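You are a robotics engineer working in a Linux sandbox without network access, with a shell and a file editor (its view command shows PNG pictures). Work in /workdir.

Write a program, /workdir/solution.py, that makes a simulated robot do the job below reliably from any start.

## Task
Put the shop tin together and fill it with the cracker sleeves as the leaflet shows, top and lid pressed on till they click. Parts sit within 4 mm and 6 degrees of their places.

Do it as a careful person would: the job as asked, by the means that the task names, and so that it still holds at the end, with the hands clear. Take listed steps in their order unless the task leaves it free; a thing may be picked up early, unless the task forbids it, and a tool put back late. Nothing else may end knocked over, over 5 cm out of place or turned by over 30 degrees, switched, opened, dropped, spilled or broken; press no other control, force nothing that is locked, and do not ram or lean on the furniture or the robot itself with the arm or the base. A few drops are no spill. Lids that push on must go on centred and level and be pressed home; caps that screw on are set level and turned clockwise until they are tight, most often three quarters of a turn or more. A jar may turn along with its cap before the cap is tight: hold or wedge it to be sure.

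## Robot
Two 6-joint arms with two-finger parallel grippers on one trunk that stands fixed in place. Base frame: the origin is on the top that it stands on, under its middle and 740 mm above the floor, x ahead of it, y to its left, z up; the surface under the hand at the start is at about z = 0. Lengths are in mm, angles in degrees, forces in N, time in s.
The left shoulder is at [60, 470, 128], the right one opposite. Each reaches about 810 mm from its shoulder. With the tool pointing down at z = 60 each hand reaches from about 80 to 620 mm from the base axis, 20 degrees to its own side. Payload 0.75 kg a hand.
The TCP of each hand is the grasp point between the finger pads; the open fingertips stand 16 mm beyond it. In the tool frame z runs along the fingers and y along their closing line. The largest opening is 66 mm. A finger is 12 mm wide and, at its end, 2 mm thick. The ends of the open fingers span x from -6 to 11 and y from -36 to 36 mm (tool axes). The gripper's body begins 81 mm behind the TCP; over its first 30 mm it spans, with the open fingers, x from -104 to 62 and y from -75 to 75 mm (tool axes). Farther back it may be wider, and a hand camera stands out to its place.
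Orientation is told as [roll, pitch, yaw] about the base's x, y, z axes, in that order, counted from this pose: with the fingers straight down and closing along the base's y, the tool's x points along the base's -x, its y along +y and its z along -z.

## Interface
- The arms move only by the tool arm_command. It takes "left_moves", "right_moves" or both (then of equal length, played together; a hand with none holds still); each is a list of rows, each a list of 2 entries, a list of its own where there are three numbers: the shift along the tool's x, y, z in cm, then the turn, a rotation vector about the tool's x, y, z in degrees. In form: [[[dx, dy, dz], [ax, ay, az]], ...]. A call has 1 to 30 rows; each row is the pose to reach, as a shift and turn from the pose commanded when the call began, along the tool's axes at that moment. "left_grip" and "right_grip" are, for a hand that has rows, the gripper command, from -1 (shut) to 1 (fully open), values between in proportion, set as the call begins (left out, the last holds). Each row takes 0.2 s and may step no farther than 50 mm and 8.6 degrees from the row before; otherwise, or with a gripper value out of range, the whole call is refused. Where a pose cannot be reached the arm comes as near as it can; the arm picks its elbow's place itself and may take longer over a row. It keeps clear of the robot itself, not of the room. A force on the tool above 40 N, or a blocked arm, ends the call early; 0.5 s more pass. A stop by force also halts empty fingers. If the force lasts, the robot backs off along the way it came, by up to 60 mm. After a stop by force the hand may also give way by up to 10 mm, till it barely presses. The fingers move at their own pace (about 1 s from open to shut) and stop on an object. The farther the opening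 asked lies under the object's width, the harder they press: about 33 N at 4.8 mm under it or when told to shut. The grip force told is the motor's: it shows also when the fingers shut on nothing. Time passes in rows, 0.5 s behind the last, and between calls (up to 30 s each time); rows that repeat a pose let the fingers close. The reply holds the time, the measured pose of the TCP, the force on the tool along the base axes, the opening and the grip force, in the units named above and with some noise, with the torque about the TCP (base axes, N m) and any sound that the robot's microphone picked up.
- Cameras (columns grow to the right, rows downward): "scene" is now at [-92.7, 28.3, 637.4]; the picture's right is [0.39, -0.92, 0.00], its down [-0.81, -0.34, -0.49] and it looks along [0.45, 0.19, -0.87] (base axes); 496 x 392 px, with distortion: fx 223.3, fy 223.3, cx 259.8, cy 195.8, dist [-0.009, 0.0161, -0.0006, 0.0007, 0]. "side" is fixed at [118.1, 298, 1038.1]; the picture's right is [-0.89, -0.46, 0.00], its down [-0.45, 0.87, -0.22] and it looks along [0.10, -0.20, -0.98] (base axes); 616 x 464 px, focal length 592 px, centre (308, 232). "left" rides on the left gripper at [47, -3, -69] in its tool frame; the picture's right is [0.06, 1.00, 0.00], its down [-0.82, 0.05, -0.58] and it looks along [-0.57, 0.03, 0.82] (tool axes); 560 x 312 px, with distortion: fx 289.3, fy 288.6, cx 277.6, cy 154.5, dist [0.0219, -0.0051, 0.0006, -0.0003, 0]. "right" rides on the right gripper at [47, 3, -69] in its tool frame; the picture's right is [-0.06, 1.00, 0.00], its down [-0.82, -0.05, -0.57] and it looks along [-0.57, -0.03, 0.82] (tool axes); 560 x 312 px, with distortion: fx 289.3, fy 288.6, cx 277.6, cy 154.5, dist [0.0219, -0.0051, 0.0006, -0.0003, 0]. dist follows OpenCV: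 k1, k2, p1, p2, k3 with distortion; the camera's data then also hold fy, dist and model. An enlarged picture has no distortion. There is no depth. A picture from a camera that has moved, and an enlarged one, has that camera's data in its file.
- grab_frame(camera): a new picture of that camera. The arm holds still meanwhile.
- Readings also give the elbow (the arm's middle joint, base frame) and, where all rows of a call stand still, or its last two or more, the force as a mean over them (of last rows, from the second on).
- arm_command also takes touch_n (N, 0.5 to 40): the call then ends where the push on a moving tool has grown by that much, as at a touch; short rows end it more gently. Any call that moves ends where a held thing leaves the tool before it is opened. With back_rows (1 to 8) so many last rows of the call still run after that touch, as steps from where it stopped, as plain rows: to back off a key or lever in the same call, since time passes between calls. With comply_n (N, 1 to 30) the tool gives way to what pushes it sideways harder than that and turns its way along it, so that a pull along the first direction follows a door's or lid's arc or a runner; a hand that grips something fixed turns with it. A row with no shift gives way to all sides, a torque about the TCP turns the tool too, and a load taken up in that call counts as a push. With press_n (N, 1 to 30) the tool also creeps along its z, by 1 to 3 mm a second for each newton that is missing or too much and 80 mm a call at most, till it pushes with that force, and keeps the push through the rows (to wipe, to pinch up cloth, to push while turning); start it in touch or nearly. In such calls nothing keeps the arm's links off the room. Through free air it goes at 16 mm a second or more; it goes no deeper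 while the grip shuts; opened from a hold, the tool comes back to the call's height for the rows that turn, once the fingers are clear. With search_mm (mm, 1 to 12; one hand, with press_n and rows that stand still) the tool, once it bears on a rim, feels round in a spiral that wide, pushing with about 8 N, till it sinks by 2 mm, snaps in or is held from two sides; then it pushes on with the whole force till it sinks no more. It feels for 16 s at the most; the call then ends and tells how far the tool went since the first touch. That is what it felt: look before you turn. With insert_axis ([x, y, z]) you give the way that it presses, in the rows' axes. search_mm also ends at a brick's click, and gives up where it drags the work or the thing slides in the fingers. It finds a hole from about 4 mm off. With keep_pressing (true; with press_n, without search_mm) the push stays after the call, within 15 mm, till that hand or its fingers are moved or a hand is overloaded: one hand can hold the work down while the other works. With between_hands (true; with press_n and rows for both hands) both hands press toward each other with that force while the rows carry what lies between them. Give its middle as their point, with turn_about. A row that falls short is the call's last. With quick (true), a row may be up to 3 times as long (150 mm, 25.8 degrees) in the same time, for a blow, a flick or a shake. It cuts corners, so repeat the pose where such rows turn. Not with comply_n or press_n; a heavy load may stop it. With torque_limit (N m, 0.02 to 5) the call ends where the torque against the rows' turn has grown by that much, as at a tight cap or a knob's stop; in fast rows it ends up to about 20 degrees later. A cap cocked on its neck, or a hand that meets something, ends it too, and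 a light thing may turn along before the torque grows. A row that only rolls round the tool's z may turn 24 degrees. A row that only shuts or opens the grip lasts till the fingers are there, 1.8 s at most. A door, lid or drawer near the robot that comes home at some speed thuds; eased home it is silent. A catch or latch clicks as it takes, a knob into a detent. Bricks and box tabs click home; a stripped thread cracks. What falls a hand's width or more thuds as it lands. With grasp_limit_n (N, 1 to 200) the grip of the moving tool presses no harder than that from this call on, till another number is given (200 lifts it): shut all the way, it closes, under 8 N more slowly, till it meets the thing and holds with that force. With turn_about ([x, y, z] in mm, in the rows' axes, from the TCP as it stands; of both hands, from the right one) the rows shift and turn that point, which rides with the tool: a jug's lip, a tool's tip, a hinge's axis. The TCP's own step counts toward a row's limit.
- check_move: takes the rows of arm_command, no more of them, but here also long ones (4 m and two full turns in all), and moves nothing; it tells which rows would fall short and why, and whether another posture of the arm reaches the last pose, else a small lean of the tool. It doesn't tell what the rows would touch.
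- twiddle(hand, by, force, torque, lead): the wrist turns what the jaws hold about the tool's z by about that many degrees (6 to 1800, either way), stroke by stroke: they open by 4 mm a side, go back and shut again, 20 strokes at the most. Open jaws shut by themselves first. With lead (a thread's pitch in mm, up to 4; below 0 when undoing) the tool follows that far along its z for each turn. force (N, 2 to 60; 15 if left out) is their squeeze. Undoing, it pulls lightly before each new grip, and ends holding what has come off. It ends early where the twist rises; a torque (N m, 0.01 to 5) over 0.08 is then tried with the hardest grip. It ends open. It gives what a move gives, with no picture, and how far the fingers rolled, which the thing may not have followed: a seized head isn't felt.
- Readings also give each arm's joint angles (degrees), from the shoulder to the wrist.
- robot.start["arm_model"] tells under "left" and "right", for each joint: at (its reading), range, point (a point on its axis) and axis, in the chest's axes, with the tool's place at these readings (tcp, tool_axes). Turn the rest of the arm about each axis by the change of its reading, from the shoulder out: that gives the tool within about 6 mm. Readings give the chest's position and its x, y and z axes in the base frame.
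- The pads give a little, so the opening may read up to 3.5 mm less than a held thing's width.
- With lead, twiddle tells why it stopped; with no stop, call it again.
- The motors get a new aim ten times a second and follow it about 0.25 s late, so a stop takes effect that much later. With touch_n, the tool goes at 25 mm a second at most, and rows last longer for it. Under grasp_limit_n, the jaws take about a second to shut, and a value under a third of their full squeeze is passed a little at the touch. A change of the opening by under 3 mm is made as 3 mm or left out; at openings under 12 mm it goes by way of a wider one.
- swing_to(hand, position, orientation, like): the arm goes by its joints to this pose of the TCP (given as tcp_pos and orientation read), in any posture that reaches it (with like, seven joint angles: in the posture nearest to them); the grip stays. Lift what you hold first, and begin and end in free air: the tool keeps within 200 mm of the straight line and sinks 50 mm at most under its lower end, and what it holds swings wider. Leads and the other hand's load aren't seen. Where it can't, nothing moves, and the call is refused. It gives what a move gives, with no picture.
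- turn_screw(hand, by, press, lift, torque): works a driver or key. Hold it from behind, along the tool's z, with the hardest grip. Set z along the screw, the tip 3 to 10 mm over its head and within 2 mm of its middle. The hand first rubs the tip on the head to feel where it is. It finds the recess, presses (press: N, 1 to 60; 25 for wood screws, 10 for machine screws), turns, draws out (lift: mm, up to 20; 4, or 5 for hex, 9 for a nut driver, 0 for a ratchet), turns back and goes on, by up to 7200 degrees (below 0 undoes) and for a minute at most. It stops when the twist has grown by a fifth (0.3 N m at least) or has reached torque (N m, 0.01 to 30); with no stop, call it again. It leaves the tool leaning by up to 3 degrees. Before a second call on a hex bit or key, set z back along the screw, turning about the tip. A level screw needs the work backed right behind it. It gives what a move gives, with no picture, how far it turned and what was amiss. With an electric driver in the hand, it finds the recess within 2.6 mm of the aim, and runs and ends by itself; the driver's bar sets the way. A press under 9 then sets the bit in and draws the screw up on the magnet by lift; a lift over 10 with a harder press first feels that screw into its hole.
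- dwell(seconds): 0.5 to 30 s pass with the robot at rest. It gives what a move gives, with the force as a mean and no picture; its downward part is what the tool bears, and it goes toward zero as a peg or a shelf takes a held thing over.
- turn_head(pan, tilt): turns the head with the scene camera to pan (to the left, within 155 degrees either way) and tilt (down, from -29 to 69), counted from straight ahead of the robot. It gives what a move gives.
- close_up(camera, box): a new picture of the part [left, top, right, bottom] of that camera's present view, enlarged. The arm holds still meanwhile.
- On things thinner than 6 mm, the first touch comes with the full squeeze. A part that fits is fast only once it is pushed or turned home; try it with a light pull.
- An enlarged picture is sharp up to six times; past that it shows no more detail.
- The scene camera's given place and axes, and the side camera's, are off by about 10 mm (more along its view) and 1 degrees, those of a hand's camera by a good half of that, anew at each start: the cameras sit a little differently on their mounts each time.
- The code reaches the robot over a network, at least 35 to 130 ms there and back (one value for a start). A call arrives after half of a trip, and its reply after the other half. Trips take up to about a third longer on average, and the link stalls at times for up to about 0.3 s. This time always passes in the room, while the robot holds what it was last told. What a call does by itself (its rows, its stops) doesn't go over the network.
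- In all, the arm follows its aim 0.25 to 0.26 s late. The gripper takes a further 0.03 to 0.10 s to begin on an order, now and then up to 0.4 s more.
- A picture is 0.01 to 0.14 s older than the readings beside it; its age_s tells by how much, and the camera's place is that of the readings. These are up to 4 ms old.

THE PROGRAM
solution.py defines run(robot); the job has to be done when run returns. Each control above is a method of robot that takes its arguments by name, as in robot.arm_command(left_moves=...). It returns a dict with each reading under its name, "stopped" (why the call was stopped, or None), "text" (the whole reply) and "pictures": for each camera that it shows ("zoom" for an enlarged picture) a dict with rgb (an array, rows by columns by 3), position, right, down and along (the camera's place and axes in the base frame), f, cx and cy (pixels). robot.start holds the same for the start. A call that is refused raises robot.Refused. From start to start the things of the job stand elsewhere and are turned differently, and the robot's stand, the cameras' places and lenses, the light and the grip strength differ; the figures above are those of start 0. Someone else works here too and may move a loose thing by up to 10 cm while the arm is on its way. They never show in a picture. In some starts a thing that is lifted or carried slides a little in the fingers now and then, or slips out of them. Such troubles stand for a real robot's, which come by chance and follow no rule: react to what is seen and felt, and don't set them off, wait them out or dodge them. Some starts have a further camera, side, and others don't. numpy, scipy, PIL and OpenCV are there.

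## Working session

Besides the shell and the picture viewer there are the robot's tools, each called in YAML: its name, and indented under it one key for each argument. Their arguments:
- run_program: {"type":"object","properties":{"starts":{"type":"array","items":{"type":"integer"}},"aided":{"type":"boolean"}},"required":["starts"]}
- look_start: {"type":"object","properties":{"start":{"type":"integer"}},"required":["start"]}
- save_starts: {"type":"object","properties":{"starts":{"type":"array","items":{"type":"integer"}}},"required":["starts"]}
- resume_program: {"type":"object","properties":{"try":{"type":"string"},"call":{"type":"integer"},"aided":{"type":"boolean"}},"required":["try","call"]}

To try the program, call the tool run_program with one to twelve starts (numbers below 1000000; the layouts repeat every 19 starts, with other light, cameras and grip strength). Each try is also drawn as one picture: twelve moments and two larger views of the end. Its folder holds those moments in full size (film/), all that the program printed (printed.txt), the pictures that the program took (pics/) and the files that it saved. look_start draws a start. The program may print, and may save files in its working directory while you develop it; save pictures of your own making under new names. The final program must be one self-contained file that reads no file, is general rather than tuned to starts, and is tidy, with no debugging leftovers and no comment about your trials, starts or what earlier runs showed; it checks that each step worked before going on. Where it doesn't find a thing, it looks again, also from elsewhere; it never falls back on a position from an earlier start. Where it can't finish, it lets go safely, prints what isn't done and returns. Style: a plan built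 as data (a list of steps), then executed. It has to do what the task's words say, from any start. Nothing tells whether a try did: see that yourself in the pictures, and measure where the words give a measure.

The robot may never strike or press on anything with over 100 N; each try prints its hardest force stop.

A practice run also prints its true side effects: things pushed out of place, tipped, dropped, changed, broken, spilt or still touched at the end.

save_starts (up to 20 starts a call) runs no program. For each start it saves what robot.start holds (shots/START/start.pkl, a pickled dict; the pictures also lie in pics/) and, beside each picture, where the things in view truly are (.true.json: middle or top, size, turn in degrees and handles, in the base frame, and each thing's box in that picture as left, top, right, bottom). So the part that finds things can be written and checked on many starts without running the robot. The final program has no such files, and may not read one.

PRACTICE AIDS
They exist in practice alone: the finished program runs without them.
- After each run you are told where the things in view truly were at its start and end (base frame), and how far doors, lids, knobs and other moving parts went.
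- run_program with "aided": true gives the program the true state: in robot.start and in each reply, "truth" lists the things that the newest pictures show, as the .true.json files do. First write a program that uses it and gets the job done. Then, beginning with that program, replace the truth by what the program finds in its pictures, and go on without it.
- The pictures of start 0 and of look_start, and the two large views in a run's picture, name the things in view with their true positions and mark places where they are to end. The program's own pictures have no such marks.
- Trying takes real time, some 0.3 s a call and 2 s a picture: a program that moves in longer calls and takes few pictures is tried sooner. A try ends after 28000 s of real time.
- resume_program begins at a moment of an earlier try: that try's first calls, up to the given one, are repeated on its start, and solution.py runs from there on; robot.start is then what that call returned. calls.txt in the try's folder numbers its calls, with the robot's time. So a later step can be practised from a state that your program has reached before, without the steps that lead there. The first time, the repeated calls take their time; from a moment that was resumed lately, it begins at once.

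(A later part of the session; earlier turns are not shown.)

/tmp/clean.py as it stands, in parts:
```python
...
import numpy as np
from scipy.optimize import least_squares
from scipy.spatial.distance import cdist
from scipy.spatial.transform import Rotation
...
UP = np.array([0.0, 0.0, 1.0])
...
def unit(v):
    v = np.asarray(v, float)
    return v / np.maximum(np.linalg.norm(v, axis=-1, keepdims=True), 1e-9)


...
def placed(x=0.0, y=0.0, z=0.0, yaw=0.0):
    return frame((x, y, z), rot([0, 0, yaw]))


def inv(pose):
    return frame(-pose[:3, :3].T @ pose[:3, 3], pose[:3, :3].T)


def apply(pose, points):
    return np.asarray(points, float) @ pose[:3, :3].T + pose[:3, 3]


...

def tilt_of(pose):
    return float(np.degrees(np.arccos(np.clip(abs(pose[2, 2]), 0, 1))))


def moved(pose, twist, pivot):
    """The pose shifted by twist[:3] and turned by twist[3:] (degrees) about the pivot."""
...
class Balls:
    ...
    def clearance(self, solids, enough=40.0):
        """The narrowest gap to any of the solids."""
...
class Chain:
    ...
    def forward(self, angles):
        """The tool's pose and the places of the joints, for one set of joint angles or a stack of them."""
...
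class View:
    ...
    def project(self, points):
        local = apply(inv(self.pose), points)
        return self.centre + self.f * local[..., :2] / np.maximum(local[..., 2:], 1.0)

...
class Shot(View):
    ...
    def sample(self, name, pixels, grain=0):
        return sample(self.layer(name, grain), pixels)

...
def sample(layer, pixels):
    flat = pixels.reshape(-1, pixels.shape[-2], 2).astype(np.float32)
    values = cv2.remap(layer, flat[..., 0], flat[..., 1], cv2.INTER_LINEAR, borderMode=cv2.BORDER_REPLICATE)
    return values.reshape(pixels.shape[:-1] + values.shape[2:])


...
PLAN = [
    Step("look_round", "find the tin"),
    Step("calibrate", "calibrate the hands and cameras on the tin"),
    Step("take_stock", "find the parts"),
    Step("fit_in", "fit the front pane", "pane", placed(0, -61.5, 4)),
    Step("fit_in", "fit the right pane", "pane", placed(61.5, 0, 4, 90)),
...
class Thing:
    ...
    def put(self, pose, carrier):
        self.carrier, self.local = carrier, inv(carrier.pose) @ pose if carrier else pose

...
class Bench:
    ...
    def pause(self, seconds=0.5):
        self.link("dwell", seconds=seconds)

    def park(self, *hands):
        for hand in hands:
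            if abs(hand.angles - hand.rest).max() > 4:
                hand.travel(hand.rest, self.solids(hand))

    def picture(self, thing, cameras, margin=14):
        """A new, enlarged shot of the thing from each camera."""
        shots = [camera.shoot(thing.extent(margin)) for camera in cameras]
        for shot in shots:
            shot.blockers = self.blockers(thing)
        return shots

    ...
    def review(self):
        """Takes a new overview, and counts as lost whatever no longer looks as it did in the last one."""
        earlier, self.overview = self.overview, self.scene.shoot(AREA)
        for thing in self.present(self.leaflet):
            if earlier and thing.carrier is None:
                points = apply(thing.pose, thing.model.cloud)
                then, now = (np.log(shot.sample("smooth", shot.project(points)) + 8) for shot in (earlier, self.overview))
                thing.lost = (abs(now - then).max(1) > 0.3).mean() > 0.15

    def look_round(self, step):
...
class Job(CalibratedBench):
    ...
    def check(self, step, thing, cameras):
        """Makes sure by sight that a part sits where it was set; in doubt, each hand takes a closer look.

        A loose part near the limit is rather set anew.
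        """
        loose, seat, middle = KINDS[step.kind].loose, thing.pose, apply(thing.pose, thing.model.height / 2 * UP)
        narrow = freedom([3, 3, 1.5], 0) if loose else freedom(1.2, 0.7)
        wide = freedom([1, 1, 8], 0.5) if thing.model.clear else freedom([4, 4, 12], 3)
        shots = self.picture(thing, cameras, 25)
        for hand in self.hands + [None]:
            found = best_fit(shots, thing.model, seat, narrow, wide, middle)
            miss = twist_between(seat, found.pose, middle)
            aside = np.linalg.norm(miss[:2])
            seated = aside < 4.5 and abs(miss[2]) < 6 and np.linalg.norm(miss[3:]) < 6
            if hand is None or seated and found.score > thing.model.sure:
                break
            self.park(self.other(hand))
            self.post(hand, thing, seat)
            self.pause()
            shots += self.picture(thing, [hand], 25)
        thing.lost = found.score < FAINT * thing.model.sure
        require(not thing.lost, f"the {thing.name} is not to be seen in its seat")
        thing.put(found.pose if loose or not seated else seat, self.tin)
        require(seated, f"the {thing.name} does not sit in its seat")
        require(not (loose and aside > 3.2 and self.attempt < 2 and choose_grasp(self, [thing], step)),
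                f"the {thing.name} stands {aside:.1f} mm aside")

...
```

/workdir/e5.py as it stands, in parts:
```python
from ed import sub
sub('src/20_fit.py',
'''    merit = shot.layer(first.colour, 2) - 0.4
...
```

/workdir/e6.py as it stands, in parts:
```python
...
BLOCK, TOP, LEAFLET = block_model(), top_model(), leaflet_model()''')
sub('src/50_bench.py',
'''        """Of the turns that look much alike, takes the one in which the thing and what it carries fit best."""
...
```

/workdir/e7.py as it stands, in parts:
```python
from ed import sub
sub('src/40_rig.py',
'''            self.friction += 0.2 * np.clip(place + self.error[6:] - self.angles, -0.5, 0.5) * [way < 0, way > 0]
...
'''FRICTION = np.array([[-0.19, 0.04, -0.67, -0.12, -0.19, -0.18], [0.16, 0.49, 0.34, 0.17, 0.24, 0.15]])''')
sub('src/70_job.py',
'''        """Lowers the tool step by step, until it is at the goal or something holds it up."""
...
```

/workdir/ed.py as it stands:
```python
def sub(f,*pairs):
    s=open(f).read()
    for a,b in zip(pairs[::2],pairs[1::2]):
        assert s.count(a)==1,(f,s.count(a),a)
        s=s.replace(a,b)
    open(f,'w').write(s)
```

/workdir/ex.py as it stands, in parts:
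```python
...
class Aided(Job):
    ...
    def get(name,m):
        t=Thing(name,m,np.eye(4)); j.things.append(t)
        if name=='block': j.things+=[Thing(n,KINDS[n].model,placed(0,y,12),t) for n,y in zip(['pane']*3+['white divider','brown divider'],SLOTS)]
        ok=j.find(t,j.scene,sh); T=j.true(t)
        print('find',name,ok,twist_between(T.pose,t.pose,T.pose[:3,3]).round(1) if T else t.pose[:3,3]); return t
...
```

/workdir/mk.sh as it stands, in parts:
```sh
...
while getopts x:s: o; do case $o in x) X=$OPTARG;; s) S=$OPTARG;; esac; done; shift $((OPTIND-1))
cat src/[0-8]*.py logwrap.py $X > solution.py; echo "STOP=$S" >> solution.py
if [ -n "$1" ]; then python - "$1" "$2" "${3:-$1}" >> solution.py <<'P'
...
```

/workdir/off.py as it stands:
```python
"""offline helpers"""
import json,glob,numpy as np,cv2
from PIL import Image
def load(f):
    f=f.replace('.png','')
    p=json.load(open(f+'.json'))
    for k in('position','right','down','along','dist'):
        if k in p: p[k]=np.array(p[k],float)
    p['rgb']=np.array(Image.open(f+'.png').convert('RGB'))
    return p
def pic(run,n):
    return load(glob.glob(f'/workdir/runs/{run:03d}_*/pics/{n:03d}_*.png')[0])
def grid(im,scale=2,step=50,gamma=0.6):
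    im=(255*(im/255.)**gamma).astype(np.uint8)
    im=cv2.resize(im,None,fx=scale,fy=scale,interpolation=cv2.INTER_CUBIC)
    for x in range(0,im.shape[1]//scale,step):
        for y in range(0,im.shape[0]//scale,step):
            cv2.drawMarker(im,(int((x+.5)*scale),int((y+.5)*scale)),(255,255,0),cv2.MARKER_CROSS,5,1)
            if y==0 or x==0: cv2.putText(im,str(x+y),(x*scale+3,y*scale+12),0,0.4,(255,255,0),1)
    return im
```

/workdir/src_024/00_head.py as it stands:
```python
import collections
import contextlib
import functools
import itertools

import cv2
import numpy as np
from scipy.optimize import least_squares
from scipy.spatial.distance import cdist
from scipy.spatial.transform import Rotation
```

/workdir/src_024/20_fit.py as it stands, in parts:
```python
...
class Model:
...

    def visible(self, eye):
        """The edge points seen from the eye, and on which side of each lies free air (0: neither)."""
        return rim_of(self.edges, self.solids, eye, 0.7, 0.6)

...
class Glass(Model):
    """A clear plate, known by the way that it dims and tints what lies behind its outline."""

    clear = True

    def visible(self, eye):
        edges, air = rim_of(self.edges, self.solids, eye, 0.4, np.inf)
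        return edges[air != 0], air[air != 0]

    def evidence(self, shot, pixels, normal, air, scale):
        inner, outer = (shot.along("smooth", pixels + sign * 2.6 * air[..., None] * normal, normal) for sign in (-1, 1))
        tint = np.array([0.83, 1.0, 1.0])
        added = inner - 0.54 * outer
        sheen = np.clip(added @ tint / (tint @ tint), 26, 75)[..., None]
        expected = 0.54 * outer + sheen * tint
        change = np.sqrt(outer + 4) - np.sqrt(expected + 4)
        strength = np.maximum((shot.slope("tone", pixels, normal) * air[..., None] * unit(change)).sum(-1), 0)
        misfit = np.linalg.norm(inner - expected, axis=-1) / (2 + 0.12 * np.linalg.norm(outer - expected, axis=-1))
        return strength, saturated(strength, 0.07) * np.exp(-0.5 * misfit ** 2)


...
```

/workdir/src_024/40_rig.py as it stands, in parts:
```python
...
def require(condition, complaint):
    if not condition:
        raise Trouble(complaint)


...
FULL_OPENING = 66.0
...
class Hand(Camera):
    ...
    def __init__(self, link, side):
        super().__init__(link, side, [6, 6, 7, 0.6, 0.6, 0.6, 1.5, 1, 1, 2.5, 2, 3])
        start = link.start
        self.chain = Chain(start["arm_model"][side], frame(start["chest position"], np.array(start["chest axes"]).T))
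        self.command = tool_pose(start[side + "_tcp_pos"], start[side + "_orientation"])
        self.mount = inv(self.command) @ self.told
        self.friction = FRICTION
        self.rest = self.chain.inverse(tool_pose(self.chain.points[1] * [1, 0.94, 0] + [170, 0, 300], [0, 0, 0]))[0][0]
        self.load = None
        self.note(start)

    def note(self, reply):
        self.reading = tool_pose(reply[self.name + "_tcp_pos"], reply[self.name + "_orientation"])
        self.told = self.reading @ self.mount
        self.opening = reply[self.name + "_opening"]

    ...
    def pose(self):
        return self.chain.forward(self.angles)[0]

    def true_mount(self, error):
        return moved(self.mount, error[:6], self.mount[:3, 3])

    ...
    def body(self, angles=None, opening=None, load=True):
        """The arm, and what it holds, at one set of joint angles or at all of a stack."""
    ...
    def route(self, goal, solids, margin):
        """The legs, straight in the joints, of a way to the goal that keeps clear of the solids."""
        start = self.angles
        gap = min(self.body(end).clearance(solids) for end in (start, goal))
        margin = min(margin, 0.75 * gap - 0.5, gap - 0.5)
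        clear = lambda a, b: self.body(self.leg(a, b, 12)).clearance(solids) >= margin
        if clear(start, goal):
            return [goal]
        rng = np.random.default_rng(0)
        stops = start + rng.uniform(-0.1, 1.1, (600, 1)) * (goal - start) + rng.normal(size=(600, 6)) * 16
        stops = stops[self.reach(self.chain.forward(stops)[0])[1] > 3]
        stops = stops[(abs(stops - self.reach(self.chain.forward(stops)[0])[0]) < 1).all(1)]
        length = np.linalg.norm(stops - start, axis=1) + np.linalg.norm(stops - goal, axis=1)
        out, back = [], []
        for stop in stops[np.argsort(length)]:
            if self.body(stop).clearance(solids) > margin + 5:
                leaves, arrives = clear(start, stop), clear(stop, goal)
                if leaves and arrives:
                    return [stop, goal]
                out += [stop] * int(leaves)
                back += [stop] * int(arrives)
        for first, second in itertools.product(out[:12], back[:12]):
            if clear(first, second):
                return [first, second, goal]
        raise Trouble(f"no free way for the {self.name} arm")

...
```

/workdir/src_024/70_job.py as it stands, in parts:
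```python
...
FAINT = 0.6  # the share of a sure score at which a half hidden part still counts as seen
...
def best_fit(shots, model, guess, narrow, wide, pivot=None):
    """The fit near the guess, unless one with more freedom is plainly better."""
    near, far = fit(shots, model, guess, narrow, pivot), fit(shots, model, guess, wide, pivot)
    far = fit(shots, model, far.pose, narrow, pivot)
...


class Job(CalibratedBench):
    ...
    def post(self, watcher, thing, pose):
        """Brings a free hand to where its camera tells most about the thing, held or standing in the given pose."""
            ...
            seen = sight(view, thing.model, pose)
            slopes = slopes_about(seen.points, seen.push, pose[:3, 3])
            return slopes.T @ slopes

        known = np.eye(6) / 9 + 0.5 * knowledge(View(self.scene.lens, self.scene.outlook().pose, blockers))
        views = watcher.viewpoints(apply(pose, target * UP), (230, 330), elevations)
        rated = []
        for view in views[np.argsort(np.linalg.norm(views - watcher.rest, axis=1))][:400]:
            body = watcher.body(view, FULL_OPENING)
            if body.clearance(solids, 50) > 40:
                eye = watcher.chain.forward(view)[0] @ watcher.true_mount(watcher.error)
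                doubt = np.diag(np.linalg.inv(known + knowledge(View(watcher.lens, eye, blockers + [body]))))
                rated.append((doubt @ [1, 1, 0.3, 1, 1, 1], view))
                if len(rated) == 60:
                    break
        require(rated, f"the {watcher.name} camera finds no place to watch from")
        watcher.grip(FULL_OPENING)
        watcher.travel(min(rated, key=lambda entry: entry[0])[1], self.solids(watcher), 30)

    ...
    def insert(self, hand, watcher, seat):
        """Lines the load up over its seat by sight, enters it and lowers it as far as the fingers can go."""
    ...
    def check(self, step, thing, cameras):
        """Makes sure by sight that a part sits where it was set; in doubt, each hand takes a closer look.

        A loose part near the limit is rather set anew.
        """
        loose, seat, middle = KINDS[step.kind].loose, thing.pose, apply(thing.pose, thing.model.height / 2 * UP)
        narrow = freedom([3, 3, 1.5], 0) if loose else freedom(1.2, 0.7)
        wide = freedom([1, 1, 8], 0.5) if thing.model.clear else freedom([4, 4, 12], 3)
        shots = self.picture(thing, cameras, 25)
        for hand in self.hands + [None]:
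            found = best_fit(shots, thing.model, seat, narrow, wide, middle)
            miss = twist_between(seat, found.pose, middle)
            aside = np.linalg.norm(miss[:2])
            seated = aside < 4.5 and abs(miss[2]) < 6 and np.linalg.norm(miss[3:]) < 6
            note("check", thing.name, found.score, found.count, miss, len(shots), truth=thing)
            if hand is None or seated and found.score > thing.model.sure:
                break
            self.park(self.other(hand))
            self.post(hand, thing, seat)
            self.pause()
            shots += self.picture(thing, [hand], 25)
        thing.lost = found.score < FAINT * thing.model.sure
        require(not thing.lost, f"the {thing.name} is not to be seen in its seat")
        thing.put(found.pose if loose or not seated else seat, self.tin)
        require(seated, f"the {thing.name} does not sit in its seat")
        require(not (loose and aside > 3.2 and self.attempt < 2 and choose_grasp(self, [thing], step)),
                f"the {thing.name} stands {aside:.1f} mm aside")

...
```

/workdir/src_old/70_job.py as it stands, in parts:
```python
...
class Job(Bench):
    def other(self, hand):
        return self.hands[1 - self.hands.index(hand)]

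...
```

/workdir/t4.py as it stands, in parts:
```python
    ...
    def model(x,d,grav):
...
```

```bash
cd /workdir && python - <<'E'
from ed import sub
sub('src/20_fit.py','''    def visible(self, eye):
        """The edge points seen from the eye,''','''    def faces(self, pose, eye):
        """Whether the eye can tell the thing from what it stands in."""
        return True

    def visible(self, eye):
        """The edge points seen from the eye,''',
'''    clear = True

''','''    clear = True

    def faces(self, pose, eye):
        return abs(unit(eye - apply(pose, 0.8 * self.height * UP)) @ pose[:3, 1]) > 0.3

''')
sub('src/40_rig.py','''        self.load = None
        self.note(start)
''','''        self.load, self.random = None, np.random.default_rng(0)
        self.note(start)
''','''        rng = np.random.default_rng(0)
        stops = start + rng.uniform(-0.1, 1.1, (600, 1)) * (goal - start) + rng.normal(size=(600, 6)) * 16
''','''        stops = start + self.random.uniform(-0.1, 1.1, (600, 1)) * (goal - start) + self.random.normal(0, 16, (600, 6))
''','''        rng = np.random.default_rng(0)
        azimuth, elevation, roll, distance = rng.uniform(*zip((-180, 180), elevations, (-100, 100), distances),
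                                                         (4000, 4)).T
''','''        low, high = zip((-180, 180), elevations, (-100, 100), distances)
        azimuth, elevation, roll, distance = self.random.uniform(low, high, (4000, 4)).T
''')
sub('src/70_job.py','''            body = watcher.body(view, FULL_OPENING)
            if body.clearance(solids, 50) > 40:
                eye = watcher.chain.forward(view)[0] @ watcher.true_mount(watcher.error)
''','''            body = watcher.body(view, FULL_OPENING)
            eye = watcher.chain.forward(view)[0] @ watcher.true_mount(watcher.error)
            if (hand.load or thing.model.faces(pose, eye[:3, 3])) and body.clearance(solids, 50) > 40:
''','''        shots = self.picture(thing, cameras, 25)
        for hand in self.hands + [None]:
            found = best_fit(shots, thing.model, seat, narrow, wide, middle)
''','''        shots, seen = [], 0.0
        for hand in 2 * self.hands + [None]:
            shots += [shot for shot in self.picture(thing, cameras, 25) if thing.model.faces(seat, shot.pose[:3, 3])]
            found = best_fit(shots, thing.model, seat, narrow, wide, middle)
            seen = max(seen, found.score)
''','''            self.park(self.other(hand))
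            self.post(hand, thing, seat)
            self.pause()
            shots += self.picture(thing, [hand], 25)
        thing.lost = found.score < FAINT * thing.model.sure
        require(not thing.lost, f"the {thing.name} is not to be seen in its seat")
        thing.put(found.pose if loose or not seated else seat, self.tin)
''','''            self.park(self.other(hand))
            with contextlib.suppress(Trouble):
                self.post(hand, thing, seat)
            self.pause()
            cameras = [hand]
        thing.lost = seen < FAINT * thing.model.sure
        thing.put(found.pose if loose or not seated else seat, None if thing.lost else self.tin)
        require(not thing.lost, f"the {thing.name} is not to be seen in its seat")
''')
E
for s in 1031 1033; do sed -n '/== 8/,/== 9/p' runs/024_start$s/out.txt | grep -v confirm | cut -c1-150; done
python - <<'E'
import sys;sys.path.insert(0,'/workdir')
from dev import *
for s in (1031,1033):
    L=pickle.load(open('runs/024_start%d/log.pkl'%s,'rb'));last=None
    for l in L:
        tr=l[3].get('truth')
        if not tr: continue
        tin=[t for t in tr if t['name']=='blue shop tin']
        if not tin: continue
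        T=inv(placed(*tin[0]['centre'][:2],0,tin[0]['yaw']))
        for t in tr:
            p=apply(T,t['centre'])
            if 'pink' in t['name'] and np.linalg.norm(p-[-31,31,67])<9 and (last is None or np.linalg.norm(p-last)>.9): print(l[0],p.round(1),end=' ');last=p
    print()
E
```

```text
445/704 f191 == 8 put a pink sleeve in at the back left real 908
446/704 f191 take pink sleeve right lean 12 cost 1.59
475/744 f197 watch pink sleeve 0.72 494 [0.8 4.4 -0.1 2 0.1 0] z 147.81 open 46.9 T- [3 1.9 -0.9] tilt 0
485/753 f201 watch pink sleeve 0.68 591 [0.1 0 0.4 0 0 0] z 136.72 open 46.9 T- [2.4 0.1 -0.3] tilt 2
495/764 f205 watch pink sleeve 0.71 600 [0.3 0 -0.6 -0.1 0 0] z 105.36 open 46.9 T- [2.6 -0.2 0] tilt 2
503/782 f205 down drop 0 left 1.49
505/783 f205 release true [-31 30 68] tilt 2 est [-30.6 30.4 68.3] 0.04
512/792 f205 released true [-29 30 67] tilt 0 est [-31 31 67] 0
516/798 f208 check pink sleeve 0.79 436 [-0.4 -2.4 0.9 0 0 0] 2 T- [1.9 -2.7 0] tilt 0
518/805 f208 == 9 put a pink sleeve in at the front right real 1031
391/616 f170 == 8 put a pink sleeve in at the back left real 789
392/616 f170 changed tin 0.23
394/616 f173 cand tin scene 0.3 0.54 767 [268.4 21.1] 162
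394/616 f173 take pink sleeve right lean 12 cost 2.05
424/662 f179 watch pink sleeve 0.67 613 [0.5 1.3 3.1 0.2 0 0] z 146.18 open 47.7 T- [8.8 1.8 1.9] tilt 2
432/668 f183 watch pink sleeve 0.66 611 [0.1 0 0.7 0.2 0 0] z 135.95 open 47.7 T- [8.6 0.3 -1.2] tilt 2
442/678 f187 watch pink sleeve 0.66 604 [-0.6 0.5 0.6 0.2 0 0] z 105.7 open 47.7 T- [7.9 0.3 -2.1] tilt 2
449/695 f187 down drop 4 left 1.17
452/698 f187 release true [-31.7 29.7 70] tilt 2 est [-30.8 30.7 73] 0.1
459/707 f187 released true [-30.5 29 67] tilt 0 est [-31 31 67] 0
463/713 f190 check pink sleeve 0.81 425 [-0.9 2.4 3.1 0 0 0] 2 T- [6.9 3.1 0] tilt 0
464/719 f190 == 9 put a pink sleeve in at the front right real 910
503 [-30.  30.  69.] 504 [-30.  30.  68.] 505 [-31.  30.  68.] 506 [-29.  30.  67.] 821 [-28.  30.  67.] 
449 [-32.3  31.6  70. ] 451 [-32.   30.6  70. ] 452 [-31.7  29.7  70. ] 453 [-30.5  29.   67. ] 753 [-31.4  28.7  67. ] 837 [-30.1  28.1  67. ] 
```

```bash
cd /workdir && cat > t_sl.py <<'E'
from dev import *
import re,sys
R=[]
for run in sorted(sum((glob.glob('runs/'+a+'*') for a in sys.argv[1:]),[])):
    L=pickle.load(open(run+'/log.pkl','rb'));O=open(run+'/out.txt').read()
    if '== 13' not in O: continue
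    for l in L:
        tr=l[3].get('truth')
        if tr and sum('sleeve' in t['name'] for t in tr)>=4 and any(t['name']=='blue shop tin' for t in tr): last=tr
    tin=[t for t in last if t['name']=='blue shop tin'][0];T=inv(placed(*tin['centre'][:2],0,tin['yaw']))
    for k in (8,9,10,11):
        sec=O.split('== %d '%k)[1].split('== %d '%(k+1))[0];seat=PLAN[k].seat[:2,3]
        m=np.array(re.findall(r'check \w+ sleeve \S+ \d+ \[(.*?)\]',sec)[-1].split(),float)[:3];m=(T[:3,:3]@m)[:2]
        e=min((apply(T,t['centre'])[:2]-seat for t in last if 'sleeve' in t['name']),key=np.linalg.norm)
        tilt=float(re.findall(r'release true .*? tilt (\d+)',sec)[-1])
        R.append([*m,*e,tilt,*np.sign(seat)])
R=np.array(R);a=np.linalg.norm(R[:,:2],axis=1);e=np.linalg.norm(R[:,2:4],axis=1)
print(len(R),'true pct 50/90/97/100',np.percentile(e,[50,90,97,100]).round(1),'measured',np.percentile(a,[50,90,97,100]).round(1))
print('resid rms',(R[:,2:4]-R[:,:2]).std(0).round(2),'mean outward true',(R[:,2:4]*R[:,5:]).mean(0).round(2),'meas',(R[:,:2]*R[:,5:]).mean(0).round(2))
print('by tilt',[(t,int((R[:,4]==t).sum()),round(float(np.sqrt((e[R[:,4]==t]**2).mean())),2)) for t in np.unique(R[:,4])])
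print('worst (true,meas)',[(round(float(x),1),round(float(y),1)) for x,y in sorted(zip(e,a))[::-1][:12]])
E
python t_sl.py 019 020 023 024
```

```text
140 true pct 50/90/97/100 [1.1 2.1 2.6 3.2] measured [0.9 2.  2.5 3.3]
resid rms [0.5  0.63] mean outward true [-0.08  0.08] meas [-0.02  0.08]
by tilt [(np.float64(0.0), 93, 1.23), (np.float64(1.0), 40, 1.27), (np.float64(2.0), 7, 2.52)]
worst (true,meas) [(3.2, 2.4), (3.1, 2.6), (2.9, 2.6), (2.7, 2.1), (2.6, 2.6), (2.6, 1.0), (2.6, 2.4), (2.5, 3.3), (2.3, 2.0), (2.3, 0.7), (2.1, 1.9), (2.1, 2.3)]
```

```bash
cd /workdir && python - <<'E'
from ed import sub
sub('src/70_job.py','aside > 3.2','aside > 2.9')
sub('src/00_head.py','from scipy.optimize import least_squares\n','')
t='''def tilt_of(pose):
    return float(np.degrees(np.arccos(np.clip(abs(pose[2, 2]), 0, 1))))


'''
sub('src/10_geom.py',t,'')
open('logwrap.py','a').write('\n'+t)
sub('src/50_bench.py','''                then, now = (np.log(shot.sample("smooth", shot.project(points)) + 8) for shot in (earlier, self.overview))
''','''                then, now = (np.log(shot.sample("smooth", shot.project(points)) + 8)
                             for shot in (earlier, self.overview))
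''')
E
python fin.py /tmp/clean.py; ./mk.sh; rm -rf src_025; cp -r src src_025
```

```text
1711 lines; long: []
unused in faces {'pose', 'eye'}
unused in evidence {'scale'}
unused in evidence {'scale'}
unused in look_round {'step'}
unused in take_stock {'step'}
unused in calibrate {'step'}
once: ['run', '__call__']
```

run_program:
  starts: [1027,1034,1035,1036,1037,1038,1039,1040,1041,1042]
  aided: true

```text
start 1027: the program ran to its end; ended at 1176 s after 836 calls; force stops 0; side effects: none; picture: runs/025_start1027/film.png
truly, at the start (base frame, mm): blue shop tin middle [361.0, 16.0, 58.0], turned 4.0 degrees; clear pane middle [279.0, 173.0, 74.0], turned -90.0 degrees; clear pane middle [324.0, 173.0, 74.0], turned -90.0 degrees; clear pane middle [369.0, 173.0, 74.0], turned -90.0 degrees; white divider middle [412.0, 173.0, 62.0], turned -90.0 degrees; brown divider middle [457.0, 174.0, 62.0], turned -90.0 degrees; green cracker sleeve middle [575.0, -203.0, 63.0], turned 161.0 degrees; green cracker sleeve middle [440.0, -128.0, 63.0], turned 128.0 degrees; pink cracker sleeve middle [199.0, 62.0, 63.0], turned 67.0 degrees; pink cracker sleeve middle [384.0, -250.0, 63.0], turned -3.0 degrees; blue tin top middle [240.0, -182.0, 26.0], turned -160.0 degrees; red tin lid middle [278.0, 345.0, 20.0], turned 45.0 degrees; slotted block middle [367.0, 173.0, 17.0], turned -90.0 degrees; small green cracker middle [356.0, -335.0, 14.0], turned -20.0 degrees; small green cracker middle [271.0, -335.0, 14.0], turned -90.0 degrees; small green cracker middle [441.0, -335.0, 14.0], turned 50.0 degrees
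truly, at the end (base frame, mm): blue shop tin middle [362.0, 16.0, 58.0], turned 5.0 degrees; clear pane middle [368.0, -47.0, 66.0], turned -175.0 degrees; clear pane middle [424.0, 20.0, 66.0], turned -85.0 degrees; clear pane middle [299.0, 11.0, 66.0], turned -85.0 degrees; white divider middle [360.0, 16.0, 54.0], turned 5.0 degrees; brown divider middle [360.0, 15.0, 54.0], turned -85.0 degrees; green cracker sleeve middle [392.0, 50.0, 67.0], turned 164.0 degrees; green cracker sleeve middle [334.0, -17.0, 67.0], turned 147.0 degrees; pink cracker sleeve middle [329.0, 44.0, 67.0], turned 117.0 degrees; pink cracker sleeve middle [396.0, -12.0, 67.0], turned 17.0 degrees; blue tin top middle [362.0, 16.0, 131.0], turned -175.0 degrees; red tin lid middle [362.0, 16.0, 163.0], turned 18.0 degrees; bamboo post middle [228.0, -558.0, 69.0], turned -90.0 degrees; small yellow cracker middle [271.0, -421.0, 14.0], turned -60.0 degrees; small green cracker middle [271.0, -335.0, 14.0], turned -90.0 degrees; small yellow cracker middle [356.0, -421.0, 14.0], turned 10.0 degrees
The tin is put together, filled and closed.

start 1034: the program ran to its end; ended at 1223 s after 880 calls; force stops 0; side effects: none; picture: runs/025_start1034/film.png
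truly, at the start (base frame, mm): blue shop tin middle [336.0, 4.0, 58.0], turned -98.0 degrees; clear pane middle [267.0, 169.0, 74.0], turned -92.0 degrees; clear pane middle [312.0, 167.0, 74.0], turned -92.0 degrees; clear pane middle [357.0, 165.0, 74.0], turned -92.0 degrees; white divider middle [400.0, 163.0, 62.0], turned -92.0 degrees; brown divider middle [445.0, 161.0, 62.0], turned -92.0 degrees; green cracker sleeve middle [150.0, 7.0, 63.0], turned -52.0 degrees; green cracker sleeve middle [389.0, -228.0, 63.0], turned -137.0 degrees; pink cracker sleeve middle [453.0, -147.0, 63.0], turned 175.0 degrees; pink cracker sleeve middle [587.0, -203.0, 63.0], turned 147.0 degrees; blue tin top middle [248.0, -185.0, 26.0], turned -77.0 degrees; red tin lid middle [391.0, 324.0, 20.0], turned 129.0 degrees; slotted block middle [355.0, 165.0, 17.0], turned -92.0 degrees; small green cracker middle [356.0, -335.0, 14.0], turned -20.0 degrees; small green cracker middle [271.0, -335.0, 14.0], turned -90.0 degrees; small green cracker middle [441.0, -335.0, 14.0], turned 50.0 degrees
truly, at the end (base frame, mm): blue shop tin middle [337.0, 5.0, 58.0], turned -98.0 degrees; clear pane middle [275.0, 14.0, 66.0], turned -98.0 degrees; clear pane middle [330.0, -57.0, 66.0], turned 172.0 degrees; clear pane middle [345.0, 67.0, 66.0], turned -7.0 degrees; white divider middle [337.0, 5.0, 54.0], turned -98.0 degrees; brown divider middle [338.0, 6.0, 54.0], turned -8.0 degrees; green cracker sleeve middle [364.0, -29.0, 67.0], turned -74.0 degrees; green cracker sleeve middle [312.0, 42.0, 67.0], turned -116.0 degrees; pink cracker sleeve middle [302.0, -20.0, 67.0], turned -177.0 degrees; pink cracker sleeve middle [371.0, 33.0, 67.0], turned -160.0 degrees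; blue tin top middle [337.0, 5.0, 131.0], turned -98.0 degrees; red tin lid middle [337.0, 5.0, 163.0], turned 92.0 degrees; bamboo post middle [228.0, -558.0, 69.0], turned -90.0 degrees; small yellow cracker middle [271.0, -421.0, 14.0], turned -60.0 degrees; small green cracker middle [271.0, -335.0, 14.0], turned -90.0 degrees; small yellow cracker middle [356.0, -421.0, 14.0], turned 10.0 degrees
The tin is put together, filled and closed.

start 1035: the program ran to its end; ended at 1395 s after 946 calls; force stops 0; side effects: none; picture: runs/025_start1035/film.png
truly, at the start (base frame, mm): blue shop tin middle [262.0, 21.0, 58.0], turned -84.0 degrees; clear pane middle [209.0, 216.0, 74.0], turned -102.0 degrees; clear pane middle [253.0, 207.0, 74.0], turned -102.0 degrees; clear pane middle [297.0, 198.0, 74.0], turned -102.0 degrees; white divider middle [339.0, 189.0, 62.0], turned -102.0 degrees; brown divider middle [383.0, 180.0, 62.0], turned -102.0 degrees; green cracker sleeve middle [365.0, -182.0, 63.0], turned -71.0 degrees; green cracker sleeve middle [601.0, -198.0, 63.0], turned 175.0 degrees; pink cracker sleeve middle [451.0, -220.0, 63.0], turned -175.0 degrees; pink cracker sleeve middle [437.0, -99.0, 63.0], turned -8.0 degrees; blue tin top middle [126.0, -173.0, 26.0], turned -23.0 degrees; red tin lid middle [299.0, 405.0, 20.0], turned 35.0 degrees; slotted block middle [295.0, 198.0, 17.0], turned -102.0 degrees; small green cracker middle [271.0, -335.0, 14.0], turned -90.0 degrees; small green cracker middle [356.0, -335.0, 14.0], turned -20.0 degrees; tin leaflet middle [615.0, 178.0, 133.0], turned -91.0 degrees
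truly, at the end (base frame, mm): blue shop tin middle [261.0, 20.0, 58.0], turned -84.0 degrees; clear pane middle [198.0, 14.0, 66.0], turned -84.0 degrees; clear pane middle [269.0, -42.0, 66.0], turned -174.0 degrees; clear pane middle [254.0, 82.0, 66.0], turned 6.0 degrees; white divider middle [261.0, 21.0, 54.0], turned -84.0 degrees; brown divider middle [260.0, 20.0, 54.0], turned 6.0 degrees; green cracker sleeve middle [297.0, -8.0, 67.0], turned -49.0 degrees; green cracker sleeve middle [227.0, 48.0, 67.0], turned -148.0 degrees; pink cracker sleeve middle [288.0, 54.0, 67.0], turned -137.0 degrees; pink cracker sleeve middle [235.0, -14.0, 67.0], turned -2.0 degrees; blue tin top middle [261.0, 20.0, 131.0], turned 6.0 degrees; red tin lid middle [261.0, 20.0, 163.0], turned -19.0 degrees; bamboo post middle [228.0, -558.0, 69.0], turned -90.0 degrees; small yellow cracker middle [271.0, -421.0, 14.0], turned -60.0 degrees; small green cracker middle [271.0, -335.0, 14.0], turned -90.0 degrees; small yellow cracker middle [356.0, -421.0, 14.0], turned 10.0 degrees
While trying to put a pink sleeve in at the back left: the pink sleeve does not sit in its seat.
The tin is put together, filled and closed.

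start 1036: the program ran to its end; ended at 1279 s after 867 calls; force stops 0; side effects: none; picture: runs/025_start1036/film.png
truly, at the start (base frame, mm): blue shop tin middle [285.0, -4.0, 58.0], turned -82.0 degrees; clear pane middle [194.0, 203.0, 74.0], turned -101.0 degrees; clear pane middle [238.0, 194.0, 74.0], turned -101.0 degrees; clear pane middle [282.0, 186.0, 74.0], turned -101.0 degrees; white divider middle [324.0, 178.0, 62.0], turned -101.0 degrees; brown divider middle [368.0, 169.0, 62.0], turned -101.0 degrees; green cracker sleeve middle [375.0, -178.0, 63.0], turned -153.0 degrees; green cracker sleeve middle [428.0, 47.0, 63.0], turned -60.0 degrees; pink cracker sleeve middle [450.0, -55.0, 63.0], turned 132.0 degrees; pink cracker sleeve middle [536.0, -297.0, 63.0], turned 154.0 degrees; blue tin top middle [211.0, -206.0, 26.0], turned -88.0 degrees; red tin lid middle [397.0, 380.0, 20.0], turned -121.0 degrees; small green cracker middle [356.0, -335.0, 14.0], turned -20.0 degrees; slotted block middle [280.0, 186.0, 17.0], turned -101.0 degrees; small green cracker middle [271.0, -335.0, 14.0], turned -90.0 degrees; small green cracker middle [441.0, -335.0, 14.0], turned 50.0 degrees
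truly, at the end (base frame, mm): blue shop tin middle [286.0, -4.0, 58.0], turned -82.0 degrees; clear pane middle [224.0, -12.0, 66.0], turned -82.0 degrees; clear pane middle [295.0, -65.0, 66.0], turned -172.0 degrees; clear pane middle [277.0, 58.0, 66.0], turned 8.0 degrees; white divider middle [286.0, -4.0, 54.0], turned -82.0 degrees; brown divider middle [286.0, -4.0, 54.0], turned 8.0 degrees; green cracker sleeve middle [322.0, -28.0, 67.0], turned -129.0 degrees; green cracker sleeve middle [251.0, 21.0, 67.0], turned -49.0 degrees; pink cracker sleeve middle [312.0, 33.0, 67.0], turned 168.0 degrees; pink cracker sleeve middle [260.0, -38.0, 67.0], turned -168.0 degrees; blue tin top middle [286.0, -4.0, 131.0], turned -81.0 degrees; red tin lid middle [286.0, -4.0, 163.0], turned -171.0 degrees; bamboo post middle [228.0, -558.0, 69.0], turned -90.0 degrees; small yellow cracker middle [271.0, -421.0, 14.0], turned -60.0 degrees; small green cracker middle [271.0, -335.0, 14.0], turned -90.0 degrees; small yellow cracker middle [356.0, -421.0, 14.0], turned 10.0 degrees
The tin is put together, filled and closed.

start 1037: the program ran to its end; ended at 1200 s after 820 calls; force stops 0; side effects: none; picture: runs/025_start1037/film.png
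truly, at the start (base frame, mm): blue shop tin middle [177.0, 21.0, 58.0], turned 5.0 degrees; clear pane middle [226.0, 196.0, 74.0], turned -97.0 degrees; clear pane middle [271.0, 191.0, 74.0], turned -97.0 degrees; clear pane middle [316.0, 186.0, 74.0], turned -97.0 degrees; white divider middle [358.0, 181.0, 62.0], turned -97.0 degrees; brown divider middle [403.0, 176.0, 62.0], turned -97.0 degrees; green cracker sleeve middle [399.0, -2.0, 63.0], turned 66.0 degrees; green cracker sleeve middle [482.0, 100.0, 63.0], turned 153.0 degrees; pink cracker sleeve middle [443.0, -202.0, 63.0], turned -73.0 degrees; pink cracker sleeve middle [561.0, -224.0, 63.0], turned 72.0 degrees; blue tin top middle [273.0, -181.0, 26.0], turned 150.0 degrees; red tin lid middle [249.0, 328.0, 20.0], turned 166.0 degrees; slotted block middle [314.0, 186.0, 17.0], turned -97.0 degrees; small green cracker middle [356.0, -335.0, 14.0], turned -20.0 degrees; small green cracker middle [271.0, -335.0, 14.0], turned -90.0 degrees; small green cracker middle [441.0, -335.0, 14.0], turned 50.0 degrees
truly, at the end (base frame, mm): blue shop tin middle [177.0, 22.0, 58.0], turned 5.0 degrees; clear pane middle [182.0, -41.0, 66.0], turned -175.0 degrees; clear pane middle [239.0, 28.0, 66.0], turned -85.0 degrees; clear pane middle [115.0, 16.0, 66.0], turned -85.0 degrees; white divider middle [178.0, 21.0, 54.0], turned 5.0 degrees; brown divider middle [179.0, 21.0, 54.0], turned -85.0 degrees; green cracker sleeve middle [148.0, -10.0, 67.0], turned 71.0 degrees; green cracker sleeve middle [206.0, 54.0, 67.0], turned 158.0 degrees; pink cracker sleeve middle [144.0, 48.0, 67.0], turned -67.0 degrees; pink cracker sleeve middle [210.0, -8.0, 67.0], turned -164.0 degrees; blue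 tin top middle [177.0, 22.0, 131.0], turned -175.0 degrees; red tin lid middle [177.0, 22.0, 163.0], turned 127.0 degrees; bamboo post middle [228.0, -558.0, 69.0], turned -90.0 degrees; small yellow cracker middle [271.0, -421.0, 14.0], turned -60.0 degrees; small green cracker middle [271.0, -335.0, 14.0], turned -90.0 degrees; small yellow cracker middle [356.0, -421.0, 14.0], turned 10.0 degrees
The tin is put together, filled and closed.

start 1038: the program ran to its end; ended at 1288 s after 868 calls; force stops 0; side effects: none; picture: runs/025_start1038/film.png
truly, at the start (base frame, mm): blue shop tin middle [235.0, 21.0, 58.0], turned 87.0 degrees; clear pane middle [243.0, 185.0, 74.0], turned -90.0 degrees; clear pane middle [288.0, 185.0, 74.0], turned -90.0 degrees; clear pane middle [333.0, 185.0, 74.0], turned -90.0 degrees; white divider middle [376.0, 185.0, 62.0], turned -90.0 degrees; brown divider middle [421.0, 185.0, 62.0], turned -90.0 degrees; green cracker sleeve middle [411.0, -42.0, 63.0], turned -114.0 degrees; green cracker sleeve middle [409.0, 59.0, 63.0], turned 18.0 degrees; pink cracker sleeve middle [412.0, -168.0, 63.0], turned -175.0 degrees; pink cracker sleeve middle [602.0, -212.0, 63.0], turned -107.0 degrees; blue tin top middle [268.0, -181.0, 26.0], turned -175.0 degrees; red tin lid middle [125.0, 247.0, 20.0], turned 94.0 degrees; slotted block middle [331.0, 185.0, 17.0], turned -90.0 degrees; small green cracker middle [271.0, -335.0, 14.0], turned -90.0 degrees; small green cracker middle [356.0, -335.0, 14.0], turned -20.0 degrees; small green cracker middle [441.0, -335.0, 14.0], turned 50.0 degrees
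truly, at the end (base frame, mm): blue shop tin middle [235.0, 19.0, 58.0], turned 87.0 degrees; clear pane middle [298.0, 15.0, 66.0], turned -94.0 degrees; clear pane middle [239.0, 82.0, 66.0], turned -3.0 degrees; clear pane middle [233.0, -44.0, 66.0], turned -3.0 degrees; white divider middle [236.0, 19.0, 54.0], turned -93.0 degrees; brown divider middle [236.0, 19.0, 54.0], turned -3.0 degrees; green cracker sleeve middle [263.0, -13.0, 67.0], turned -28.0 degrees; green cracker sleeve middle [206.0, 50.0, 67.0], turned 0.0 degrees; pink cracker sleeve middle [202.0, -10.0, 67.0], turned -89.0 degrees; pink cracker sleeve middle [267.0, 49.0, 67.0], turned -81.0 degrees; blue tin top middle [235.0, 19.0, 131.0], turned 176.0 degrees; red tin lid middle [235.0, 19.0, 163.0], turned 91.0 degrees; bamboo post middle [228.0, -558.0, 69.0], turned -90.0 degrees; small yellow cracker middle [271.0, -421.0, 14.0], turned -60.0 degrees; small green cracker middle [271.0, -335.0, 14.0], turned -90.0 degrees; small yellow cracker middle [356.0, -421.0, 14.0], turned 10.0 degrees
The tin is put together, filled and closed.

start 1039: the program ran to its end; ended at 1203 s after 843 calls; force stops 0; side effects: none; picture: runs/025_start1039/film.png
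truly, at the start (base frame, mm): blue shop tin middle [330.0, 4.0, 58.0], turned 85.0 degrees; clear pane middle [220.0, 173.0, 74.0], turned -87.0 degrees; clear pane middle [265.0, 175.0, 74.0], turned -87.0 degrees; clear pane middle [310.0, 178.0, 74.0], turned -87.0 degrees; white divider middle [353.0, 180.0, 62.0], turned -87.0 degrees; brown divider middle [398.0, 183.0, 62.0], turned -87.0 degrees; green cracker sleeve middle [478.0, -1.0, 63.0], turned 54.0 degrees; green cracker sleeve middle [486.0, -122.0, 63.0], turned 92.0 degrees; pink cracker sleeve middle [363.0, -189.0, 63.0], turned -79.0 degrees; pink cracker sleeve middle [475.0, -204.0, 63.0], turned 174.0 degrees; blue tin top middle [130.0, -167.0, 26.0], turned -167.0 degrees; red tin lid middle [212.0, 339.0, 20.0], turned -145.0 degrees; slotted block middle [308.0, 178.0, 17.0], turned -87.0 degrees; small green cracker middle [356.0, -335.0, 14.0], turned -20.0 degrees; small green cracker middle [271.0, -335.0, 14.0], turned -90.0 degrees; small green cracker middle [441.0, -335.0, 14.0], turned 50.0 degrees
truly, at the end (base frame, mm): blue shop tin middle [331.0, 4.0, 58.0], turned 85.0 degrees; clear pane middle [392.0, -2.0, 66.0], turned -95.0 degrees; clear pane middle [326.0, -60.0, 66.0], turned -5.0 degrees; white divider middle [330.0, 2.0, 54.0], turned -96.0 degrees; brown divider middle [331.0, 3.0, 54.0], turned -6.0 degrees; green cracker sleeve middle [359.0, -29.0, 67.0], turned 49.0 degrees; green cracker sleeve middle [304.0, 38.0, 67.0], turned 116.0 degrees; pink cracker sleeve middle [364.0, 32.0, 67.0], turned -101.0 degrees; pink cracker sleeve middle [297.0, -23.0, 67.0], turned -146.0 degrees; blue tin top middle [331.0, 4.0, 131.0], turned 175.0 degrees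; red tin lid middle [331.0, 4.0, 163.0], turned -163.0 degrees; bamboo post middle [228.0, -558.0, 69.0], turned -90.0 degrees; small yellow cracker middle [271.0, -421.0, 14.0], turned -60.0 degrees; small green cracker middle [271.0, -335.0, 14.0], turned -90.0 degrees; small yellow cracker middle [356.0, -421.0, 14.0], turned 10.0 degrees; cracker board middle [356.0, -378.0, 4.0], turned -90.0 degrees
The tin is put together, filled and closed.

start 1040: the program ran to its end; ended at 1290 s after 869 calls; force stops 0; side effects: none; picture: runs/025_start1040/film.png
truly, at the start (base frame, mm): blue shop tin middle [307.0, 63.0, 58.0], turned -69.0 degrees; clear pane middle [282.0, 225.0, 74.0], turned -78.0 degrees; clear pane middle [326.0, 234.0, 74.0], turned -78.0 degrees; clear pane middle [370.0, 244.0, 74.0], turned -78.0 degrees; white divider middle [411.0, 253.0, 62.0], turned -78.0 degrees; brown divider middle [455.0, 262.0, 62.0], turned -78.0 degrees; green cracker sleeve middle [126.0, 80.0, 63.0], turned -128.0 degrees; green cracker sleeve middle [476.0, -32.0, 63.0], turned -156.0 degrees; pink cracker sleeve middle [552.0, -284.0, 63.0], turned -85.0 degrees; pink cracker sleeve middle [468.0, -167.0, 63.0], turned -133.0 degrees; blue tin top middle [341.0, -139.0, 26.0], turned 4.0 degrees; red tin lid middle [236.0, 422.0, 20.0], turned -124.0 degrees; slotted block middle [367.0, 243.0, 17.0], turned -78.0 degrees; small green cracker middle [356.0, -285.0, 14.0], turned -20.0 degrees; small green cracker middle [271.0, -285.0, 14.0], turned -90.0 degrees; small green cracker middle [441.0, -285.0, 14.0], turned 50.0 degrees
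truly, at the end (base frame, mm): blue shop tin middle [307.0, 63.0, 58.0], turned -70.0 degrees; clear pane middle [248.0, 41.0, 66.0], turned -70.0 degrees; clear pane middle [285.0, 122.0, 66.0], turned 21.0 degrees; clear pane middle [329.0, 4.0, 66.0], turned 20.0 degrees; white divider middle [306.0, 63.0, 54.0], turned -70.0 degrees; brown divider middle [307.0, 63.0, 54.0], turned 21.0 degrees; green cracker sleeve middle [347.0, 44.0, 67.0], turned -153.0 degrees; green cracker sleeve middle [267.0, 81.0, 67.0], turned -136.0 degrees; pink cracker sleeve middle [325.0, 102.0, 67.0], turned -95.0 degrees; pink cracker sleeve middle [288.0, 22.0, 67.0], turned -97.0 degrees; blue tin top middle [307.0, 63.0, 131.0], turned 21.0 degrees; red tin lid middle [307.0, 63.0, 163.0], turned -179.0 degrees; bamboo post middle [228.0, -508.0, 69.0], turned -90.0 degrees; small yellow cracker middle [271.0, -371.0, 14.0], turned -60.0 degrees; small yellow cracker middle [356.0, -371.0, 14.0], turned 10.0 degrees; post holder middle [228.0, -590.0, 10.0], turned -90.0 degrees
The tin is put together, filled and closed.

start 1041: the program ran to its end; ended at 1372 s after 908 calls; force stops 0; side effects: none; picture: runs/025_start1041/film.png
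truly, at the start (base frame, mm): blue shop tin middle [269.0, -42.0, 58.0], turned -90.0 degrees; clear pane middle [95.0, 163.0, 74.0], turned -99.0 degrees; clear pane middle [140.0, 156.0, 74.0], turned -99.0 degrees; clear pane middle [184.0, 149.0, 74.0], turned -99.0 degrees; white divider middle [226.0, 142.0, 62.0], turned -99.0 degrees; brown divider middle [271.0, 135.0, 62.0], turned -99.0 degrees; green cracker sleeve middle [120.0, 23.0, 63.0], turned 78.0 degrees; green cracker sleeve middle [389.0, 43.0, 63.0], turned 84.0 degrees; pink cracker sleeve middle [412.0, -136.0, 63.0], turned -114.0 degrees; pink cracker sleeve middle [588.0, -235.0, 63.0], turned -10.0 degrees; blue tin top middle [215.0, -242.0, 26.0], turned -83.0 degrees; red tin lid middle [114.0, 307.0, 20.0], turned -99.0 degrees; slotted block middle [182.0, 149.0, 17.0], turned -99.0 degrees; small green cracker middle [306.0, -385.0, 14.0], turned -20.0 degrees; tin leaflet middle [582.0, 31.0, 133.0], turned -88.0 degrees; small green cracker middle [391.0, -385.0, 14.0], turned 50.0 degrees
truly, at the end (base frame, mm): blue shop tin middle [270.0, -42.0, 58.0], turned -90.0 degrees; clear pane middle [207.0, -41.0, 66.0], turned -90.0 degrees; clear pane middle [270.0, -105.0, 66.0], turned -180.0 degrees; clear pane middle [269.0, 21.0, 66.0], turned 0.0 degrees; white divider middle [270.0, -41.0, 54.0], turned -90.0 degrees; brown divider middle [270.0, -42.0, 54.0], turned -180.0 degrees; green cracker sleeve middle [302.0, -73.0, 67.0], turned 63.0 degrees; green cracker sleeve middle [239.0, -10.0, 67.0], turned 85.0 degrees; pink cracker sleeve middle [301.0, -11.0, 67.0], turned -99.0 degrees; pink cracker sleeve middle [239.0, -73.0, 67.0], turned -10.0 degrees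; blue tin top middle [270.0, -42.0, 131.0], turned -90.0 degrees; red tin lid middle [270.0, -42.0, 163.0], turned -83.0 degrees; small yellow cracker middle [221.0, -471.0, 14.0], turned -60.0 degrees; small green cracker middle [221.0, -385.0, 14.0], turned -90.0 degrees; small yellow cracker middle [306.0, -471.0, 14.0], turned 10.0 degrees; small green cracker middle [306.0, -385.0, 14.0], turned -20.0 degrees
While trying to put a pink sleeve in at the front right: the pink sleeve stands 3.1 mm aside.
The tin is put together, filled and closed.

start 1042: the program ran to its end; ended at 1228 s after 865 calls; force stops 0; side effects: none; picture: runs/025_start1042/film.png
truly, at the start (base frame, mm): blue shop tin middle [242.0, 16.0, 58.0], turned -94.0 degrees; clear pane middle [57.0, 193.0, 74.0], turned -97.0 degrees; clear pane middle [102.0, 187.0, 74.0], turned -97.0 degrees; clear pane middle [147.0, 181.0, 74.0], turned -97.0 degrees; white divider middle [189.0, 176.0, 62.0], turned -97.0 degrees; brown divider middle [234.0, 170.0, 62.0], turned -97.0 degrees; green cracker sleeve middle [550.0, -169.0, 63.0], turned 130.0 degrees; green cracker sleeve middle [392.0, -101.0, 63.0], turned -33.0 degrees; pink cracker sleeve middle [387.0, 131.0, 63.0], turned 145.0 degrees; pink cracker sleeve middle [405.0, -187.0, 63.0], turned -4.0 degrees; blue tin top middle [160.0, -175.0, 26.0], turned 10.0 degrees; red tin lid middle [295.0, 331.0, 20.0], turned 78.0 degrees; tin leaflet middle [584.0, 112.0, 133.0], turned -93.0 degrees; small green cracker middle [306.0, -335.0, 14.0], turned -20.0 degrees; small green cracker middle [391.0, -335.0, 14.0], turned 50.0 degrees; slotted block middle [144.0, 182.0, 17.0], turned -97.0 degrees
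truly, at the end (base frame, mm): blue shop tin middle [242.0, 17.0, 58.0], turned -95.0 degrees; clear pane middle [179.0, 21.0, 66.0], turned -94.0 degrees; clear pane middle [247.0, 79.0, 66.0], turned -5.0 degrees; clear pane middle [238.0, -46.0, 66.0], turned 175.0 degrees; white divider middle [241.0, 16.0, 54.0], turned -95.0 degrees; brown divider middle [241.0, 16.0, 54.0], turned -5.0 degrees; green cracker sleeve middle [214.0, 53.0, 67.0], turned 157.0 degrees; green cracker sleeve middle [271.0, -16.0, 67.0], turned 37.0 degrees; pink cracker sleeve middle [276.0, 45.0, 67.0], turned 110.0 degrees; pink cracker sleeve middle [209.0, -12.0, 67.0], turned 7.0 degrees; blue tin top middle [242.0, 17.0, 131.0], turned -5.0 degrees; red tin lid middle [242.0, 17.0, 163.0], turned 28.0 degrees; bamboo post middle [178.0, -558.0, 69.0], turned -90.0 degrees; small yellow cracker middle [221.0, -421.0, 14.0], turned -60.0 degrees; small yellow cracker middle [306.0, -421.0, 14.0], turned 10.0 degrees; small green cracker middle [221.0, -335.0, 14.0], turned -90.0 degrees
The tin is put together, filled and closed.
```

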